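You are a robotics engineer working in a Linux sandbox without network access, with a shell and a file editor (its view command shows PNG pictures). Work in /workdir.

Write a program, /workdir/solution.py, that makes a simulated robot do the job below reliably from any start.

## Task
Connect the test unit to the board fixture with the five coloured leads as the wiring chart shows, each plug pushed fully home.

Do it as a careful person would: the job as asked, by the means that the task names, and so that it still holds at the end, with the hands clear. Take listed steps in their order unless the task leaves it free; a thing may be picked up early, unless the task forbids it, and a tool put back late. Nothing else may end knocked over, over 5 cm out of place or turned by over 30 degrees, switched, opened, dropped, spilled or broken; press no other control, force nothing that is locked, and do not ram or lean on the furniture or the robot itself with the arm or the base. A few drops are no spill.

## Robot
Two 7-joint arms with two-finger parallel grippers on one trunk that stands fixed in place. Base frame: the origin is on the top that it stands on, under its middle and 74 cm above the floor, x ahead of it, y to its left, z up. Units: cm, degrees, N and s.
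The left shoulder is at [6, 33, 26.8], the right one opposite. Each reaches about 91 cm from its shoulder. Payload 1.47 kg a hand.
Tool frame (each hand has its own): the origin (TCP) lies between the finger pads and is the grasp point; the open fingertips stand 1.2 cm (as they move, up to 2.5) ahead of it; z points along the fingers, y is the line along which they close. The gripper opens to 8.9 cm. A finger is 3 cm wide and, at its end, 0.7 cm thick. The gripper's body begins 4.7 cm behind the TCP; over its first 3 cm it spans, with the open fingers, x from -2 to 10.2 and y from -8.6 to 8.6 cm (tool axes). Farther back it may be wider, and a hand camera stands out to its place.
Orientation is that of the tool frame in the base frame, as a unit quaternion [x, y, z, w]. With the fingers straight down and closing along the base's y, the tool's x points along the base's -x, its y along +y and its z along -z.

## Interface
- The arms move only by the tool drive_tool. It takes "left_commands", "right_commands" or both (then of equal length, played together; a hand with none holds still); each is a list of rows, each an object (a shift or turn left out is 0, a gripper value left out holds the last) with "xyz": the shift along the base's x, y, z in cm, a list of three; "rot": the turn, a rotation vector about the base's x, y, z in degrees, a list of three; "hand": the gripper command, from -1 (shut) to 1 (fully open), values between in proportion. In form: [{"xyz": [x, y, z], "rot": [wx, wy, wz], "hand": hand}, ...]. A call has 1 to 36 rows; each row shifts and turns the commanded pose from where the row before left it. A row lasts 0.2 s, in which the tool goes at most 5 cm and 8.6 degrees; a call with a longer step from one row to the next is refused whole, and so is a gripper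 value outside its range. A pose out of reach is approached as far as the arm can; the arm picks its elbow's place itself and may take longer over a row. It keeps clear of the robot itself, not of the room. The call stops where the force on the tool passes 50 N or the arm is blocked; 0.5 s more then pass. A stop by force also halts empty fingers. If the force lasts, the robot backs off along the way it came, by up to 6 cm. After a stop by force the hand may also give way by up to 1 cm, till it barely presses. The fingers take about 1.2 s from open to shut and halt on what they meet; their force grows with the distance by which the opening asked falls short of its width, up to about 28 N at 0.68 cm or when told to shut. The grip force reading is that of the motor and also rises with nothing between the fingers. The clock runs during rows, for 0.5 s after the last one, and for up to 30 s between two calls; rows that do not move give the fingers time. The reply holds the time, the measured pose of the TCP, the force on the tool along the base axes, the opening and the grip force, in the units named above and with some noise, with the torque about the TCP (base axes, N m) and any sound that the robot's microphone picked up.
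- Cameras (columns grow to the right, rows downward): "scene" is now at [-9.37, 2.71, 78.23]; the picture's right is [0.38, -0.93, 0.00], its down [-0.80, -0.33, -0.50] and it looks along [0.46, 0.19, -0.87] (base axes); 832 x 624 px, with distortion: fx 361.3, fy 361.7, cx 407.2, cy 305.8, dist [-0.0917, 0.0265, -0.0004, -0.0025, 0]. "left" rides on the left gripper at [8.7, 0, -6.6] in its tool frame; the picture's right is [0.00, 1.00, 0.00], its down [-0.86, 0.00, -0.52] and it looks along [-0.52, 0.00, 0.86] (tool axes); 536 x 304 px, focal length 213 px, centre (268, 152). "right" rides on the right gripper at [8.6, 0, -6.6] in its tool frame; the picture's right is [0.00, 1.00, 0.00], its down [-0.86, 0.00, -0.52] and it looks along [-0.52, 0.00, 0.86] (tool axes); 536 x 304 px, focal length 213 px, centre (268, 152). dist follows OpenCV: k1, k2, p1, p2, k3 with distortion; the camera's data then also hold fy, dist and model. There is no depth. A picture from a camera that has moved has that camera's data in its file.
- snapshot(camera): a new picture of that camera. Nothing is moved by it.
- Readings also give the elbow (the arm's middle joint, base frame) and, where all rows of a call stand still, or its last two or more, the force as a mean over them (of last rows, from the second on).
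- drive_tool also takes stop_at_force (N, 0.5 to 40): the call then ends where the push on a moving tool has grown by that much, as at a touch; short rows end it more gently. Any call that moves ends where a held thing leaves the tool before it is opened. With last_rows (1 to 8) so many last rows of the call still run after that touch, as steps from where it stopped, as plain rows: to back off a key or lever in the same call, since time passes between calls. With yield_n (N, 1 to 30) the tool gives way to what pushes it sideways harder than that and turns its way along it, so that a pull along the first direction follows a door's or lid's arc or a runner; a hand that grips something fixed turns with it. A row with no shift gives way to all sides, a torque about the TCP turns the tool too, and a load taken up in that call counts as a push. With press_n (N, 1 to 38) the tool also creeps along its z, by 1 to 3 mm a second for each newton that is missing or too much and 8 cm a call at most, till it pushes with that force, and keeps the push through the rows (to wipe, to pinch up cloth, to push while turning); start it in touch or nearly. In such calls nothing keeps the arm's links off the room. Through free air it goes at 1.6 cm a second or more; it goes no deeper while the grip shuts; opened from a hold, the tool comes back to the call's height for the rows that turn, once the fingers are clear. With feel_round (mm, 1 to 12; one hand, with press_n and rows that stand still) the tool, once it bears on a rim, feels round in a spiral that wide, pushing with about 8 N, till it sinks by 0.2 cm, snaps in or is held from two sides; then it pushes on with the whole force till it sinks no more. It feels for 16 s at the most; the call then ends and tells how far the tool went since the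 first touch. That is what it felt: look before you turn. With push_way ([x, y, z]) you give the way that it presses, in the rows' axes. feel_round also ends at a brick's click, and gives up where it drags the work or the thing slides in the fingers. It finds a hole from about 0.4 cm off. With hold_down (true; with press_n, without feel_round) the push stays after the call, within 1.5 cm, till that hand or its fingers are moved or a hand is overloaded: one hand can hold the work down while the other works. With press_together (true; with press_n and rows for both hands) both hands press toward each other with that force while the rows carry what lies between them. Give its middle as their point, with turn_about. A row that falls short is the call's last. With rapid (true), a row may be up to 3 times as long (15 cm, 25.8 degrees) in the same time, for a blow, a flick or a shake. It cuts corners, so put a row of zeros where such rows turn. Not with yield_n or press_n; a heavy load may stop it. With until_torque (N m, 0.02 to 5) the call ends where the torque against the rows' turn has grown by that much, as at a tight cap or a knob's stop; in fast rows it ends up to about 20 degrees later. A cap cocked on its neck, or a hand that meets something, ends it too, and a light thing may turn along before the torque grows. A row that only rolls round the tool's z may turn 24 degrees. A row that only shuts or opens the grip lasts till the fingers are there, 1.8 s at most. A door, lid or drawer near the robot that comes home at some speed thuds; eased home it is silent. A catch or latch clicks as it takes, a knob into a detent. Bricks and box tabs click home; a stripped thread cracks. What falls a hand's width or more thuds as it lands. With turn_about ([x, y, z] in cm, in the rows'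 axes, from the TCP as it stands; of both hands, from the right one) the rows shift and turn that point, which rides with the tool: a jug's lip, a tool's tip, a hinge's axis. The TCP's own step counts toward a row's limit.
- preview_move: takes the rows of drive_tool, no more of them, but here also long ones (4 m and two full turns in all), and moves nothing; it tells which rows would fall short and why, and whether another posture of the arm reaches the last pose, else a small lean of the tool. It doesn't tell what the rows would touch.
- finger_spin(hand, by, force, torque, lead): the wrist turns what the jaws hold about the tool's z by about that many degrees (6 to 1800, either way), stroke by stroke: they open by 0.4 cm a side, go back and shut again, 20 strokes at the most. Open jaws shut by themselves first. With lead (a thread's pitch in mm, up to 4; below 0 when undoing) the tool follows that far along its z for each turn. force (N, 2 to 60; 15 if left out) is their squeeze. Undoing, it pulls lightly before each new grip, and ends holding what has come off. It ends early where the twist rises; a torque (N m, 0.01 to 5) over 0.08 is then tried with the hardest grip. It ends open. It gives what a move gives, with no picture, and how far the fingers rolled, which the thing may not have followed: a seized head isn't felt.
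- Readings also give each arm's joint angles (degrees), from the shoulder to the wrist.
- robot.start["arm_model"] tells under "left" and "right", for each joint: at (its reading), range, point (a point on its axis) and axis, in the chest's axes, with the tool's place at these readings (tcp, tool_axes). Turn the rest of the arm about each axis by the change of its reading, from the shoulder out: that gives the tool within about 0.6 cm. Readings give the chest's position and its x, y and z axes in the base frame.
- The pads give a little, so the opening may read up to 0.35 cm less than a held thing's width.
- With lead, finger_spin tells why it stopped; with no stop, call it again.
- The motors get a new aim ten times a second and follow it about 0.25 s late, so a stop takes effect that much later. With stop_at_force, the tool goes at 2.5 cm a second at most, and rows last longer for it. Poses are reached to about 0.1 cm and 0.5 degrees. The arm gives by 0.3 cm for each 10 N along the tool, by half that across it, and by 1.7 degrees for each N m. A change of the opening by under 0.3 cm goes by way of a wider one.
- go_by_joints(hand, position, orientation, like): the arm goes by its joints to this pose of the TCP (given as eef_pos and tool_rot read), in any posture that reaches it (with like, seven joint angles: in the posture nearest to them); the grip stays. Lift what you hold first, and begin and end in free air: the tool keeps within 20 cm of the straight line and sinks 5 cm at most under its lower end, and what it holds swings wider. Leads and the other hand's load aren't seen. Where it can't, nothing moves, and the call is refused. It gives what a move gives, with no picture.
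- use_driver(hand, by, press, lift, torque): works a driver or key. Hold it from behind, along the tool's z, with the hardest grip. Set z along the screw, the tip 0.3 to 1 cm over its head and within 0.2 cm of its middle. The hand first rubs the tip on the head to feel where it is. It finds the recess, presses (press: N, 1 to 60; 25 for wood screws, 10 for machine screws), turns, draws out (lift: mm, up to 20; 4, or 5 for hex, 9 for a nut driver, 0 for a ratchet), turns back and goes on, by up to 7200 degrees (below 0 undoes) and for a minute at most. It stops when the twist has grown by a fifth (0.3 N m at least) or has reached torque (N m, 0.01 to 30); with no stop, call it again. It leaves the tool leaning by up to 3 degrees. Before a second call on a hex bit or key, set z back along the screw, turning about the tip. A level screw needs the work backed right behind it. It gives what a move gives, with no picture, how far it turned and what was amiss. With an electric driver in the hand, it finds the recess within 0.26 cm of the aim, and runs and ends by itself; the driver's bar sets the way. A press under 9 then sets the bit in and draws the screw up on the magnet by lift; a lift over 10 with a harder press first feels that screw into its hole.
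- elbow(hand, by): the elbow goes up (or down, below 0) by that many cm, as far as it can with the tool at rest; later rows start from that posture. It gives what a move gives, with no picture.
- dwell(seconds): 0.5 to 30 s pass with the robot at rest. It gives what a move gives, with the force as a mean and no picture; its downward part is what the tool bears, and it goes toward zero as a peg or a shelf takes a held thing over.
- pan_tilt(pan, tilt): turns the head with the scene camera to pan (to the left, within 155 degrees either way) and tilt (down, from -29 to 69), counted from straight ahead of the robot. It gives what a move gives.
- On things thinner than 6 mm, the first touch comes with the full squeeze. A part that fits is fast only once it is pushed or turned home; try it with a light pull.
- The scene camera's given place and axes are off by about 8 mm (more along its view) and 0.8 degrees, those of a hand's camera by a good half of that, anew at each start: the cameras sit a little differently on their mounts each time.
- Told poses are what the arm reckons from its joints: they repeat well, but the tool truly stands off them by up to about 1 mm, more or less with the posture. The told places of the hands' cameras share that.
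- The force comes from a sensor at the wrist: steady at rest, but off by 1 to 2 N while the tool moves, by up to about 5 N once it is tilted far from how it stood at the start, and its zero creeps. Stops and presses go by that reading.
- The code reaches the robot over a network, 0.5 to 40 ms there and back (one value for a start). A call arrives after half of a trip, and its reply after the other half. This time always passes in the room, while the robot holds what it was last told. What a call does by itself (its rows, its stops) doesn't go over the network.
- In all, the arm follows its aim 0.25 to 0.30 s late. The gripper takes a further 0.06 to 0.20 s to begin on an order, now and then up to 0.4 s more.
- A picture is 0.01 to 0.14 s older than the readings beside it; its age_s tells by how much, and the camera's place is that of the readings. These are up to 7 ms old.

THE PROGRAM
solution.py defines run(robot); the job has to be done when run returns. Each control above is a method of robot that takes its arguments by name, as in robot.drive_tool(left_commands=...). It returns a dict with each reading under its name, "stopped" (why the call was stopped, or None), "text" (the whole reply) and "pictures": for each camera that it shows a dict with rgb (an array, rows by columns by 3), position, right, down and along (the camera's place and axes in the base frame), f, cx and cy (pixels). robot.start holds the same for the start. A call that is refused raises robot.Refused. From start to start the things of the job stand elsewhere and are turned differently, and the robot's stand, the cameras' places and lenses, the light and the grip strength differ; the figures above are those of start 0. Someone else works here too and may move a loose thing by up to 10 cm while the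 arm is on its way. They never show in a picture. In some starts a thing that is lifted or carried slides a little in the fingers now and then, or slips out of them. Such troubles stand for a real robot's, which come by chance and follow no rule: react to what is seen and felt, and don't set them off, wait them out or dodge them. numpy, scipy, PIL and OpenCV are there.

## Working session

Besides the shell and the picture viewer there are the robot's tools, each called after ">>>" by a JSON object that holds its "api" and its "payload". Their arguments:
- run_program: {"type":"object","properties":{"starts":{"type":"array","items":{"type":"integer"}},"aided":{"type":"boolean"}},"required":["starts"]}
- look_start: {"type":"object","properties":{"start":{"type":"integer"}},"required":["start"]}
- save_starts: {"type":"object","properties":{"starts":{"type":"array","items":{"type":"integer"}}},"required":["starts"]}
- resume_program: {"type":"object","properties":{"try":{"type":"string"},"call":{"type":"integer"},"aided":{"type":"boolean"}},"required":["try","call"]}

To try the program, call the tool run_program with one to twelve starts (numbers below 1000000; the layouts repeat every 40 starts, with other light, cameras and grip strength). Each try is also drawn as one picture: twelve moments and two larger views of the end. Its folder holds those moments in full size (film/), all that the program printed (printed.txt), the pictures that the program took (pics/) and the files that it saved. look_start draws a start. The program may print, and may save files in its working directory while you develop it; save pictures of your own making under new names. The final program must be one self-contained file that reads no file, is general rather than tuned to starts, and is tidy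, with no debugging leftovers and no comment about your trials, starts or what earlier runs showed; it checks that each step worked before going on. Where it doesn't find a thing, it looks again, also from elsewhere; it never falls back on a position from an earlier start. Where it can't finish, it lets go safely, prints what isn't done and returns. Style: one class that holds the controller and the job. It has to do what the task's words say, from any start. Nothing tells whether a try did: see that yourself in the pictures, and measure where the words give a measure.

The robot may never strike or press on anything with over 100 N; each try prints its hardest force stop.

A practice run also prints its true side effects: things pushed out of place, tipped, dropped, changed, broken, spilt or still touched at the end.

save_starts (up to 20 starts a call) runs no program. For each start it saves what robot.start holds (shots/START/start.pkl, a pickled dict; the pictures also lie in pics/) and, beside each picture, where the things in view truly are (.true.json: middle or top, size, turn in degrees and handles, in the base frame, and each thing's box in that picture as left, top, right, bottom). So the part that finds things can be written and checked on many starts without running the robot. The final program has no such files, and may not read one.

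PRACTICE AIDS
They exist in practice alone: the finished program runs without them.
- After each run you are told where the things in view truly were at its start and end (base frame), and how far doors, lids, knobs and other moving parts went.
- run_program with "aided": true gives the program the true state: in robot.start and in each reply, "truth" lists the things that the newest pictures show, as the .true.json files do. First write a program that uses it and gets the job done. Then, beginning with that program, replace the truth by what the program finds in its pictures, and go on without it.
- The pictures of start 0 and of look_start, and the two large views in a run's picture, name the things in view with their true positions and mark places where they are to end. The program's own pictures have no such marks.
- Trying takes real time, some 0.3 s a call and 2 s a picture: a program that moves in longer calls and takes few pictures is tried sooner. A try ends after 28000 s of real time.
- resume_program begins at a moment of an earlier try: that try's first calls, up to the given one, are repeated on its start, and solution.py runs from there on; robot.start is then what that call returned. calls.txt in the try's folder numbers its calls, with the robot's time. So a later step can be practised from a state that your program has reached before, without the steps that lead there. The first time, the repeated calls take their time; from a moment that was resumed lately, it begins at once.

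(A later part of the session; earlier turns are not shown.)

>>> {"api": "run_program", "payload": {"starts": [0,1,5,7,8]}}

```text
start 0: the program ran to its end; ended at 68 s after 58 calls; force stops 0; side effects: none; picture: runs/010_start0/film.png
truly, at the start (base frame, cm): yellow test lead middle [55.5, 23.8, 0.4]; yellow plug middle [41.7, 4.3, 0.7], turned 128.0 degrees; yellow plug middle [68.1, 44.3, 0.7], turned 60.0 degrees; red test lead middle [45.9, 12.0, 0.3]; red plug middle [30.0, -6.1, 0.7], turned 46.0 degrees; red plug middle [62.2, 29.8, 0.7], turned 31.0 degrees; green test lead middle [28.2, 21.0, 0.3]; green plug middle [9.6, 5.5, 0.7], turned 41.0 degrees; green plug middle [47.1, 36.0, 0.7], turned 33.0 degrees; black test lead middle [40.4, 33.0, 0.4]; black plug middle [25.4, 14.3, 0.7], turned 61.0 degrees; black plug middle [57.3, 50.2, 0.7], turned 39.0 degrees; blue test lead middle [37.9, 11.0, 0.3]; blue plug middle [23.1, -8.2, 0.7], turned 25.0 degrees; blue plug middle [52.7, 30.2, 0.7], turned 55.0 degrees
truly, at the end (base frame, cm): yellow test lead middle [55.5, 23.8, 0.4]; yellow plug middle [41.7, 4.3, 0.7], turned 128.0 degrees; yellow plug middle [68.1, 44.3, 0.7], turned 60.0 degrees; red test lead middle [45.9, 12.0, 0.3]; red plug middle [30.0, -6.1, 0.7], turned 46.0 degrees; red plug middle [62.2, 29.8, 0.7], turned 31.0 degrees; green test lead middle [28.6, 20.8, 0.3]; green plug middle [9.7, 5.6, 0.7], turned -23.0 degrees; green plug middle [48.5, 34.4, 0.7], turned -142.0 degrees; black test lead middle [40.7, 32.7, 0.4]; black plug middle [27.1, 13.1, 0.7], turned 81.0 degrees; black plug middle [57.3, 50.2, 0.7], turned 24.0 degrees; blue test lead middle [38.0, 11.0, 0.3]; blue plug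 middle [23.1, -8.2, 0.7], turned -6.0 degrees; blue plug middle [53.0, 29.9, 0.7], turned 140.0 degrees

start 1: the program ran to its end; ended at 85 s after 73 calls; force stops 0; side effects: none; picture: runs/010_start1/film.png
truly, at the start (base frame, cm): yellow test lead middle [47.6, 9.2, 0.3]; yellow plug middle [29.4, -5.0, 0.7], turned 71.0 degrees; yellow plug middle [65.0, 24.9, 0.7], turned 61.0 degrees; red test lead middle [40.6, 6.3, 0.4]; red plug middle [20.6, -7.2, 0.7], turned -10.0 degrees; red plug middle [60.6, 19.7, 0.7], turned 77.0 degrees; green test lead middle [42.8, 34.4, 0.3]; green plug middle [25.6, 17.5, 0.7], turned 14.0 degrees; green plug middle [60.6, 50.7, 0.7], turned -16.0 degrees; black test lead middle [35.7, 21.8, 0.3]; black plug middle [15.0, 9.2, 0.7], turned -9.0 degrees; black plug middle [55.7, 35.2, 0.7], turned 55.0 degrees; blue test lead middle [42.9, 29.3, 0.5]; blue plug middle [27.4, 11.5, 0.7], turned -85.0 degrees; blue plug middle [54.4, 50.3, 0.7], turned 50.0 degrees; wiring chart middle [50.4, 79.0, 13.3], turned 32.0 degrees
truly, at the end (base frame, cm): yellow test lead middle [47.6, 9.2, 0.3]; yellow plug middle [29.4, -5.0, 0.7], turned 71.0 degrees; yellow plug middle [65.0, 24.9, 0.7], turned 61.0 degrees; red test lead middle [40.6, 6.3, 0.4]; red plug middle [20.6, -7.2, 0.7], turned -10.0 degrees; red plug middle [60.6, 19.7, 0.7], turned 77.0 degrees; green test lead middle [43.2, 34.0, 0.3]; green plug middle [27.0, 16.2, 0.7], turned 14.0 degrees; green plug middle [60.6, 50.7, 0.7], turned 126.0 degrees; black test lead middle [36.5, 21.0, 0.3]; black plug middle [16.8, 6.9, 0.7], turned 26.0 degrees; black plug middle [56.0, 35.4, 0.7], turned -147.0 degrees; blue test lead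 middle [42.8, 29.2, 0.5]; blue plug middle [27.9, 10.6, 0.7], turned -77.0 degrees; blue plug middle [54.4, 50.2, 0.7], turned 45.0 degrees

start 5: the program ran to its end; ended at 80 s after 67 calls; force stops 1, the hardest at 50 N; side effects: none; picture: runs/010_start5/film.png
truly, at the start (base frame, cm): yellow test lead middle [46.7, 7.7, 0.3]; yellow plug middle [30.3, -10.0, 0.7], turned 90.0 degrees; yellow plug middle [63.1, 25.5, 0.7], turned 31.0 degrees; red test lead middle [39.9, 6.9, 0.3]; red plug middle [22.8, -10.2, 0.7], turned 40.0 degrees; red plug middle [57.1, 23.9, 0.7], turned 5.0 degrees; green test lead middle [39.7, 17.2, 0.3]; green plug middle [24.0, -1.2, 0.7], turned 37.0 degrees; green plug middle [55.4, 35.6, 0.7], turned 48.0 degrees; black test lead middle [22.7, 7.3, 0.4]; black plug middle [9.6, -13.0, 0.7], turned 167.0 degrees; black plug middle [34.8, 28.3, 0.7], turned 63.0 degrees; blue test lead middle [31.1, 21.6, 0.3]; blue plug middle [13.6, 4.9, 0.7], turned 11.0 degrees; blue plug middle [48.4, 38.5, 0.7], turned 10.0 degrees
truly, at the end (base frame, cm): yellow test lead middle [46.7, 7.7, 0.3]; yellow plug middle [30.3, -10.0, 0.7], turned 90.0 degrees; yellow plug middle [63.1, 25.5, 0.7], turned 31.0 degrees; red test lead middle [39.9, 6.9, 0.3]; red plug middle [22.8, -10.2, 0.7], turned 40.0 degrees; red plug middle [57.1, 23.9, 0.7], turned 5.0 degrees; green test lead middle [39.9, 17.0, 0.3]; green plug middle [24.0, -1.2, 0.7], turned -49.0 degrees; green plug middle [56.8, 34.2, 0.7], turned 147.0 degrees; black test lead middle [23.9, 6.4, 0.4]; black plug middle [9.6, -13.1, 0.7], turned -178.0 degrees; black plug middle [35.0, 27.8, 0.7], turned 67.0 degrees; blue test lead middle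 [32.8, 20.2, 0.3]; blue plug middle [18.8, 0.5, 0.7], turned -39.0 degrees; blue plug middle [49.6, 37.4, 0.7], turned 93.0 degrees

start 7: the program ran to its end; ended at 169 s after 102 calls; force stops 0; side effects: wj yellow lead a is still touched; picture: runs/010_start7/film.png
truly, at the start (base frame, cm): yellow test lead middle [50.3, 17.1, 0.3]; yellow plug middle [33.2, -0.1, 0.7], turned 88.0 degrees; yellow plug middle [67.4, 34.2, 0.7], turned 29.0 degrees; red test lead middle [39.3, 0.7, 0.3]; red plug middle [22.2, -16.4, 0.7], turned 40.0 degrees; red plug middle [56.4, 17.9, 0.7], turned 5.0 degrees; green test lead middle [33.6, 16.7, 0.4]; green plug middle [22.4, -4.6, 0.7], turned 113.0 degrees; green plug middle [46.0, 37.4, 0.7], turned 24.0 degrees; black test lead middle [31.0, 10.5, 0.3]; black plug middle [13.4, -5.6, 0.7], turned 21.0 degrees; black plug middle [48.3, 27.2, 0.7], turned 42.0 degrees; blue test lead middle [36.7, 20.8, 0.3]; blue plug middle [18.7, 5.0, 0.7], turned 8.0 degrees; blue plug middle [54.5, 37.1, 0.7], turned 39.0 degrees; wiring chart middle [41.6, 69.7, 13.3], turned 27.0 degrees
truly, at the end (base frame, cm): yellow test lead middle [41.1, 12.4, 1.1]; yellow plug middle [21.0, 10.8, 4.1], turned -34.0 degrees; yellow plug middle [60.0, 26.3, 0.7], turned -48.0 degrees; red test lead middle [39.3, 0.7, 0.3]; red plug middle [22.2, -16.4, 0.7], turned 40.0 degrees; red plug middle [56.4, 17.9, 0.7], turned 5.0 degrees; green test lead middle [33.6, 16.7, 0.4]; green plug middle [22.4, -4.6, 0.7], turned 113.0 degrees; green plug middle [46.0, 37.4, 0.7], turned 24.0 degrees; black test lead middle [31.0, 10.5, 0.3]; black plug middle [13.4, -5.6, 0.7], turned 21.0 degrees; black plug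 middle [48.3, 27.2, 0.7], turned 42.0 degrees; blue test lead middle [36.7, 20.8, 0.3]; blue plug middle [18.7, 5.0, 0.7], turned 8.0 degrees; blue plug middle [54.5, 37.1, 0.7], turned 39.0 degrees

start 8: the program ran to its end; ended at 69 s after 58 calls; force stops 1, the hardest at 50 N; side effects: none; picture: runs/010_start8/film.png
truly, at the start (base frame, cm): yellow test lead middle [54.4, 15.0, 0.3]; yellow plug middle [36.7, -1.5, 0.7], turned 86.0 degrees; yellow plug middle [72.1, 31.5, 0.7], turned 26.0 degrees; red test lead middle [41.7, 8.5, 0.3]; red plug middle [26.4, -10.3, 0.7], turned 46.0 degrees; red plug middle [57.1, 27.2, 0.7], turned 11.0 degrees; green test lead middle [49.7, 25.2, 0.3]; green plug middle [32.7, 8.0, 0.7], turned 33.0 degrees; green plug middle [66.7, 42.4, 0.7], turned 44.0 degrees; black test lead middle [33.6, 15.4, 0.4]; black plug middle [22.0, -5.8, 0.7], turned 1.0 degrees; black plug middle [44.2, 37.1, 0.7], turned 62.0 degrees; blue test lead middle [41.0, 30.0, 0.3]; blue plug middle [25.1, 11.9, 0.7], turned 25.0 degrees; blue plug middle [57.9, 47.2, 0.7], turned 26.0 degrees; wiring chart middle [48.6, 77.9, 13.3], turned 37.0 degrees
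truly, at the end (base frame, cm): yellow test lead middle [54.4, 15.0, 0.3]; yellow plug middle [36.7, -1.5, 0.7], turned 86.0 degrees; yellow plug middle [72.1, 31.5, 0.7], turned 26.0 degrees; red test lead middle [41.7, 8.5, 0.3]; red plug middle [26.4, -10.3, 0.7], turned 46.0 degrees; red plug middle [57.1, 27.2, 0.7], turned 11.0 degrees; green test lead middle [49.7, 25.2, 0.3]; green plug middle [32.7, 8.0, 0.7], turned 33.0 degrees; green plug middle [66.7, 42.4, 0.7], turned 44.0 degrees; black test lead middle [33.8, 15.1, 0.3]; black plug middle [21.9, -5.9, 0.7], turned 47.0 degrees; black plug middle [44.9, 36.6, 0.7], turned 63.0 degrees; blue test lead middle [41.8, 29.3, 0.3]; blue plug middle [25.1, 12.0, 0.7], turned -65.0 degrees; blue plug middle [61.4, 43.3, 0.7], turned 84.0 degrees
```

```bash
cd /workdir && for s in 0 1 5 8; do echo == $s; sed -n '/^slide/,$p' runs/010_start$s/log.txt | sed 's/ e\[[^]]*\]//; s/ q\[[^]]*\]//' | cut -c1-100 | grep -v 'o8\.\| 1[1234]\.[0-9 ]*\] h\| [45]\.[09][0-9 ]*\] h'; done; echo; sed -n '/^closeup/,$p' runs/010_start7/log.txt | sed 's/ q\[[^]]*\]//; s/right_//g; s/right joints allow[^|]*//' | cut -c1-520
```

```text
== 0
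slide a black -16.75 4.2 0.66
  [42.3] r ->[-16.72   3.73   3.68] h0 F[-0.2, 0.0, 0.4] o0.0 NOT-ARRIVED stopped in row 11 (right h
  [43.7] r ->[-16.72   3.73   3.67] h0 F[-0.87, -1.7, 4.52] o0.0   
  [44.8] r ->[-16.75   4.61   3.69] h0 F[-1.4, -0.4, 4.0] o0.0   
  [45.7] r ->[-16.67   5.64   3.68] h0 F[-1.0, 1.6, 3.7] o0.0   
  [46.9] r ->[-16.74   6.57   3.7 ] h0 F[-1.6, 1.6, 4.4] o0.0   
  [49.1] r ->[-16.76  10.66   3.5 ] h0 F[0.0, 0.0, 0.2] o0.0   
after [[-16.3, 6.1]]
slide a green 13.4 4.2 0.72
  [58.5] l ->[13.44  3.57  3.73] h-0 F[-0.6, -0.1, 0.6] o0.0 NOT-ARRIVED stopped in row 11 (left han
  [59.8] l ->[13.45  3.69  3.74] h0 F[-1.91, 1.18, 4.39] o0.0   
  [60.8] l ->[13.45  4.7   3.74] h0 F[-2.0, 1.7, 5.2] o0.0   
  [62.0] l ->[13.45  5.68  3.74] h0 F[-2.0, 2.6, 5.8] o0.0   
  [63.0] l ->[13.35  6.65  3.71] h0 F[-2.3, 2.6, 6.3] o0.0   
  [65.1] l ->[13.33 10.68  3.47] h0 F[-0.1, 0.0, -0.1] o0.0   
after [[13.2, 6.3]]
== 1
slide b green -14.35 2.25 0.81
  [42.1] r ->[-14.35   1.8    3.67] h-0 F[0.0, -0.3, 1.0] o0.0 NOT-ARRIVED stopped in row 11 (right 
  [43.4] r ->[-14.29   1.78   3.68] h0 F[-1.44, -3.61, 8.05] o0.0   
  [44.6] r ->[-14.21   2.42   3.67] h0 F[-3.2, 1.9, 7.5] o0.0   
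  [45.6] r ->[-14.17   3.45   3.67] h0 F[-2.4, 2.3, 8.0] o0.0   
  [46.6] r ->[-14.18   4.5    3.67] h0 F[-2.4, 2.7, 7.4] o0.0   
  [48.9] r ->[-14.34   8.75   3.24] h0 F[0.0, -0.3, 0.5] o0.0   
after [[-14.2, 4.1]]
slide b black -27.4 0.75 0.57
  [58.5] r ->[-27.38   1.71   3.69] h-0 F[-0.2, -0.1, 0.7] o0.0 NOT-ARRIVED stopped in row 12 (right
  [59.8] r ->[-27.35   1.7    3.68] h0 F[-1.46, -1.65, 8.85] o0.0   
  [61.0] r ->[-27.32   2.59   3.7 ] h0 F[-2.2, -0.1, 8.9] o0.0   
  [61.9] r ->[-27.27   3.55   3.68] h0 F[-2.6, 2.1, 7.7] o0.0   
  [62.9] r ->[-27.28   4.52   3.67] h0 F[-3.1, 1.1, 8.7] o0.0   
  [65.3] r ->[-27.39   8.72   3.25] h0 F[-0.2, 0.2, 0.6] o0.0   
after [[19.0, 11.0], [-27.9, 3.6]]
slide b blue 28.7 -0.6 0.59
  [74.7] l ->[28.76  1.67  3.72] h-0 F[0.2, -0.3, 0.5] o0.0 NOT-ARRIVED stopped in row 11 (left hand
  [76.1] l ->[28.81  1.85  3.72] h0 F[0.93, -0.59, 5.3] o0.0   
  [77.3] l ->[28.65  2.76  3.31] h0 F[0.1, 0.1, 0.1] o0.0   
  [78.4] l ->[28.71  3.72  3.33] h0 F[-0.1, 0.0, 0.3] o0.0   
  [79.6] l ->[28.62  4.76  3.29] h0 F[0.2, 0.0, 0.0] o0.0   
  [81.8] l ->[28.68  8.77  3.27] h0 F[0.0, 0.1, 0.1] o0.0   
after [[28.7, -0.5], [-17.3, 8.9]]
== 5
slide c blue -21.55 2.7 0.82
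  [41.1] r ->[-21.56   2.74   3.39] h0 F[0.33, -0.29, -0.4] o4.55   
  [43.1] r ->[-21.5    2.69   3.53] h0 F[-0.13, -1.08, 1.84] o3.0   
  [45.8] r ->[-21.49   9.72   3.7 ] h0 F[0.08, -0.25, -0.74] o3.0   
  [47.6] r ->[-21.57   9.79   3.67] h0 F[0.08, -0.24, -0.43] o4.65   
after [[-21.6, 9.6], [25.1, 3.6]]
slide c blue 26.0 3.45 0.72
  [56.1] l ->[26.01  3.42  3.45] h0 F[0.16, -0.04, 0.24] o4.65   
  [58.4] l ->[26.08  3.52  3.77] h0 F[-1.14, -0.87, 4.83] o2.4   
  [61.0] l ->[25.97 10.45  3.8 ] h0 F[0.35, 0.04, 0.05] o2.35   
  [63.1] l ->[25.97 10.43  3.79] h0 F[0.25, 0.04, 0.15] o4.55   
after [[-21.1, 9.3], [26.2, 5.1]]
slide c black 9.05 1.05 0.61
  [71.9] l ->[8.97 1.7  3.85] h0 F[-3.84, 0.26, 11.02] o4.6   
  [74.0] l ->[8.97 1.71 3.85] h0 F[-4.41, 0.39, 12.32] o2.4   
  [75.1] l ->[9.14 2.79 3.81] h0 F[-1.2, 0.3, 2.8] o2.4 NOT-ARRIVED stopped in row 3 (left hand): th
  [77.0] l ->[9.15 2.79 3.8 ] h0 F[0.12, -0.01, 0.51] o4.6   
after [[9.0, 1.5]]
== 8
slide b blue 29.0 4.2 0.78
  [41.8] l ->[29.07  3.56  3.77] h-0 F[-0.4, -0.1, 0.5] o0.0 NOT-ARRIVED stopped in row 11 (left han
  [43.2] l ->[29.09  3.64  3.74] h0 F[-3.0, 0.69, 7.11] o0.0   
  [44.4] l ->[29.22  4.6   3.76] h0 F[-3.0, 2.8, 7.9] o0.0   
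  [45.5] l ->[29.29  5.59  3.74] h0 F[-2.9, 3.6, 9.6] o0.0   
  [46.7] l ->[29.21  6.6   3.74] h0 F[-2.0, 3.6, 8.4] o0.0   
  [49.0] l ->[29.27 10.54  3.73] h0 F[-4.3, 3.4, 11.3] o0.0   
after [[-18.7, 5.6], [28.5, 9.2]]
slide b black 12.35 1.35 0.68
  [58.4] l ->[12.5   1.75  3.87] h-0 F[0.1, 0.0, -0.2] o0.0 NOT-ARRIVED stopped in row 11 (left hand
  [59.7] l ->[12.49  1.77  3.87] h0 F[-0.72, 2.75, 8.03] o0.0   
  [60.9] l ->[12.5   2.7   3.71] h0 F[-1.2, 3.5, 7.1] o0.0   
  [62.3] l ->[12.35  3.72  3.75] h0 F[0.0, -0.3, 0.5] o0.0 NOT-ARRIVED stopped in row 3 (left hand):
  [63.5] l ->[12.62  4.72  3.84] h0 F[-0.7, 1.5, 7.9] o0.0   
  [65.6] l ->[12.41  8.71  3.41] h0 F[-0.3, -0.1, -0.1] o0.0   
after [[12.3, 2.3]]

closeup yellow [-11.2   19.95   0.65] -177.2 0.76
  [42.0] r ->[-10.58  19.84   2.68] h93 e[ 0.03  0.15 -0.02] F[-0.04, -0.12, -0.64] o2.56   
  [43.7] r ->[-10.57  19.83   2.69] h93 e[ 0.03  0.16 -0.01] F[-0.18, -0.21, -0.24] o1.28   
  [45.1] r ->[-10.53  19.88   9.18] h93 e[ 0.09  0.15 -0.02] F[-0.34, -0.48, -0.38] o1.28   
  [48.5] r ->[-12.43   9.34   9.08] h0 e[0.01 0.09 0.05] F[-0.06, -0.11, -0.65] o1.32   
TEST 0 0 0 plain
  [50.4] r ->[-12.44   3.94   6.08] h0 e[0.01 0.09 0.05] F[0.16, -0.1, -0.36] o1.32   
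  [56.2] r ->[-12.44   2.24   6.07] h-0 e[ 0.58 -0.47  0.04] F[6.8, -11.9, 4.4] o1.32 NOT-ARRIVED  ['heard: snap']
  tip in/along/up 1.14 0.08 0.01 56.2 wrist_force: [6.8, -11.9, 4.4] | torque: [-0.16, 0.03, 0.1] | opening: 1.32 | finger_force: 27.1 | | heard: snap
  [57.5] r ->[-12.44   2.24   6.07] h-0 e[0. 0. 0.] F[6.84, -11.91, 4.37] o1.32   
  [58.9] r ->[-12.45   2.24   6.07] h-0 e[-0.18  0.17  0.  ] F[5.44, -8.41, 2.69] o1.32   
  [60.2] r ->[-12.44   2.25   6.06] h-0 e[-0.35  0.34 -0.01] F[2.58, -4.76, 1.29] o1.32   
  [62.7] r ->[-12.49   3.87   6.03] h0 e[-0.58  0.5  -0.04] F[-0.25, -0.1, -0.54] o1.32 NOT-ARRIVED  ['heard: pop']
TEST 0 0 0 feel
  [64.1] r ->[-12.41   3.98   6.1 ] h0 e[0.06 0.08 0.07] F[0.01, 0.07, -0.24] o1.32   
  tip in/along/up 1.16 0.06 -0.03 73.3 wrist_force: [0.7, -1.2, 0.0] | mean force: [4.89, -4.98, 0.38] | torque: [0.1, 0.01, 0.08] | opening: 1.32 | finger_force: 28.2 | | the right tool went since the first touch: [-0.52, 0.45, 0.07] | heard: snap | stopped in row 5 (right hand): it sank and bears again, or is held from two sides; the commanded pose is now the measured one
  [74.6] r ->[-12.54   2.16   6.12] h-2 e[0. 0. 0.] F[0.72, -0.93, -0.13] o1.32   
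  [76.0] r ->[-12.54   2.17   6.11] h-2 e[-0.18  0.17 -0.01] F[-1.34, 2.91, -1.77] o1.32   
  [77.3] r ->[-12.54   2.18   6.11] h-2 e[-0.35  0.33 -0.01] F[-4.23, 5.93, -2.92] o1.32   
  [79.8] r ->[-12.55   4.54   6.13] h-2 e[-0.03 -0.    0.01] F[-0.34, -0.28, -0.82] o1.32   ['heard: pop']
TEST 0 0.3 0 plain
  [81.2] r ->[-12.61   4.02   6.33] h0 e[-0.06 -0.09  0.  ] F[-0.19, 0.18, -0.3] o1.28   
  [86.9] r ->[-12.52   2.23   6.08] h-1 e[ 0.52 -0.52 -0.25] F[8.1, -5.0, -4.0] o1.28 NOT-ARRIVED  ['heard: snap']
  tip in/along/up 1.15 0.05 0.02 86.9 wrist_force: [8.1, -5.0, -4.0] | torque: [-0.18, -0.18, -0.04] | opening: 1.28 | finger_force: 28.3 | | heard: snap
  [88.3] r ->[-12.52   2.23   6.08] h-1 e[0. 0. 0.] F[8.06, -5.24, -3.89] o1.28   
  [89.6] r ->[-12.51   2.24   6.07] h-1 e[-0.17  0.18 -0.01] F[6.14, -3.51, -4.46] o1.28   
  [91.0] r ->[-12.51   2.24   6.06] h-1 e[-0.34  0.35 -0.02] F[3.25, -0.16, -5.82] o1.28   
  [93.5] r ->[-12.56   3.91   6.36] h-0 e[-0.54  0.47  0.28] F[-0.35, 0.24, -0.45] o1.32 NOT-ARRIVED  ['heard: pop']
TEST 0.3 0 0 plain
  [94.8] r ->[-12.18   4.03   5.94] h0 e[ 0.04 -0.   -0.09] F[-0.02, -0.12, -0.69] o1.32   
  [98.6] r ->[-12.15   3.6    6.03] h-0 e[ 1.53 -1.44  0.  ] F[1.7, -1.0, -0.4] o1.28 NOT-ARRIVED stopped in row 16 (right hand): the force on the tool changed by as much as was asked; the 
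  tip in/along/up -0.22 0.38 -0.03 98.6 wrist_force: [1.7, -1.0, -0.4] | torque: [-0.03, 0.04, -0.01] | opening: 1.28 | finger_force: 28.4 | | stopped in row 16 (right hand): the force on the tool changed by as much as was asked; the commanded pose now lies on the row's line, as far along as the tool got
  [100.0] r ->[-12.15   3.61   6.03] h-0 e[0.01 0.   0.  ] F[1.21, -0.52, -0.49] o1.28   
  [101.3] r ->[-12.2    3.84   6.02] h-0 e[-0.04 -0.02 -0.01] F[0.0, 0.04, -0.8] o1.28   
  [102.6] r ->[-12.22   4.03   6.03] h-0 e[-0.1  0.   0. ] F[-0.2, 0.23, -0.9] o1.28   
  [105.2] r ->[-12.13   5.93   5.96] h-0 e[-0.04  0.06 -0.07] F[-0.02, 0.29, -0.72] o1.28   
TEST 0 -0.4 0 feel
  [106.5] r ->[-12.56   3.95   5.63] h0 e[-0.07  0.    0.  ] F[-0.12, 0.16, -0.64] o1.28   
  tip in/along/up 1.15 0.06 0.02 115.8 wrist_force: [0.9, -1.0, -0.5] | mean force: [5.25, -5.69, -0.29] | torque: [0.03, 0.02, 0.0] | opening: 1.28 | finger_force: 28.1 | | the right tool went since the first touch: [-0.94, 1.11, 0.53] | heard: snap | stopped in row 5 (right hand): it sank and bears again, or is held from two sides; the commanded pose is now the measured one
  [117.1] r ->[-12.41   2.17   6.17] h0 e[0. 0. 0.] F[0.8, -0.92, -0.56] o1.28   
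  [118.5] r ->[-12.42   2.18   6.17] h0 e[-0.18  0.17  0.  ] F[-1.26, 3.07, -2.39] o1.28   
  [119.8] r ->[-12.41   2.19   6.16] h0 e[-0.35  0.34 -0.01] F[-4.36, 6.14, -3.46] o1.28   
  [122.3] r ->[-12.42   4.52   6.17] h0 e[-0.05  0.02  0.  ] F[0.28, -0.23, -0.65] o1.28   ['heard: pop']
TEST 0 0 10 feel
  [123.9] r ->[-12.52   4.33   5.4 ] h0 e[ 0.01 -0.02 -0.01] F[-0.11, 0.16, -0.78] o1.28   
  tip in/along/up 0.59 0.03 0.03 132.5 wrist_force: [0.4, 0.0, -0.2] | mean force: [6.06, -5.39, -0.47] | torque: [0.0, -0.03, 0.01] | opening: 1.28 | finger_force: 27.4 | | the right tool went since the first touch: [-0.36, 0.37, 0.26] | stopped in row 5 (right hand): it sank and bears again, or is held from two sides; the commanded pose is now the measured one
  [133.9] r ->[-12.5    3.02   5.68] h-1 e[0.01 0.   0.  ] F[-0.06, 0.22, -0.35] o1.28   
  [135.2] r ->[-12.49   3.02   5.68] h-1 e[-0.16  0.18  0.  ] F[-3.16, 4.06, -1.77] o1.28   
  [136.5] r ->[-12.49   3.04   5.67] h-1 e[-0.33  0.34 -0.01] F[-5.06, 7.51, -3.18] o1.28   
  [139.1] r ->[-12.49   5.45   5.68] h-1 e[ 0.04 -0.02  0.  ] F[-0.07, -0.14, -0.76] o1.28   
TEST 0 0 -10 feel
  [140.8] r ->[-12.54   3.63   6.59] h0 e[ 0.01 -0.04  0.  ] F[-0.29, -0.01, -0.55] o1.28   
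  tip in/along/up 0.49 0.06 0.02 146.4 wrist_force: [0.6, -1.4, -0.3] | mean force: [6.75, -6.66, 1.03] | torque: [0.12, 0.09, 0.02] | opening: 1.32 | finger_force: 27.9 | | the right tool went since the first touch: [-0.41, 0.37, 0.15] | stopped in row 5 (right hand): it sank and bears again, or is held from two sides; the commanded pose is now the measured one
  [147.8] r ->[-12.51   2.31   6.82] h-1 e[ 0.   -0.01  0.  ] F[0.58, -1.2, -0.53] o1.32   
  [149.2] r ->[-12.52   2.32   6.8 ] h-1 e[-0.18  0.16 -0.02] F[-1.26, 2.6, -2.38] o1.28   
  [150.5] r ->[-12.52   2.34   6.79] h-1 e[-0.34  0.31 -0.03] F[-3.97, 5.97, -3.7] o1.28   
  [153.0] r ->[-12.52   4.69   6.78] h-1 e[-0.02 -0.01 -0.04] F[-0.27, -0.19, -0.65] o1.28   
TEST 0 0.6 0 feel
  [154.6] r ->[-12.5    3.99   6.64] h0 e[0.   0.01 0.01] F[-0.27, -0.16, -0.66] o1.28   
  tip in/along/up 1.14 0.04 0.0 161.9 wrist_force: [0.5, -0.6, -0.2] | mean force: [5.02, -5.83, -0.01] | torque: [0.11, 0.02, 0.02] | opening: 1.28 | finger_force: 27.9 | | the right tool went since the first touch: [-1.04, 1.01, -0.39] | heard: snap | stopped in row 5 (right hand): it sank and bears again, or is held from two sides; the commanded pose is now the measured one
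  [163.3] r ->[-12.53   2.15   6.2 ] h-0 e[0. 0. 0.] F[0.51, -0.46, -0.33] o1.28   
  [164.6] r ->[-12.53   2.15   6.19] h-0 e[-0.18  0.18 -0.01] F[-1.5, 3.43, -2.17] o1.28   
  [166.0] r ->[-12.52   2.16   6.18] h-0 e[-0.35  0.35 -0.02] F[-4.32, 6.48, -3.59] o1.28   
  [168.5] r ->[-12.5    4.51   6.19] h-0 e[-0.01  0.04 -0.01] F[-0.35, -0.22, -0.71] o1.28   ['heard: pop']
```

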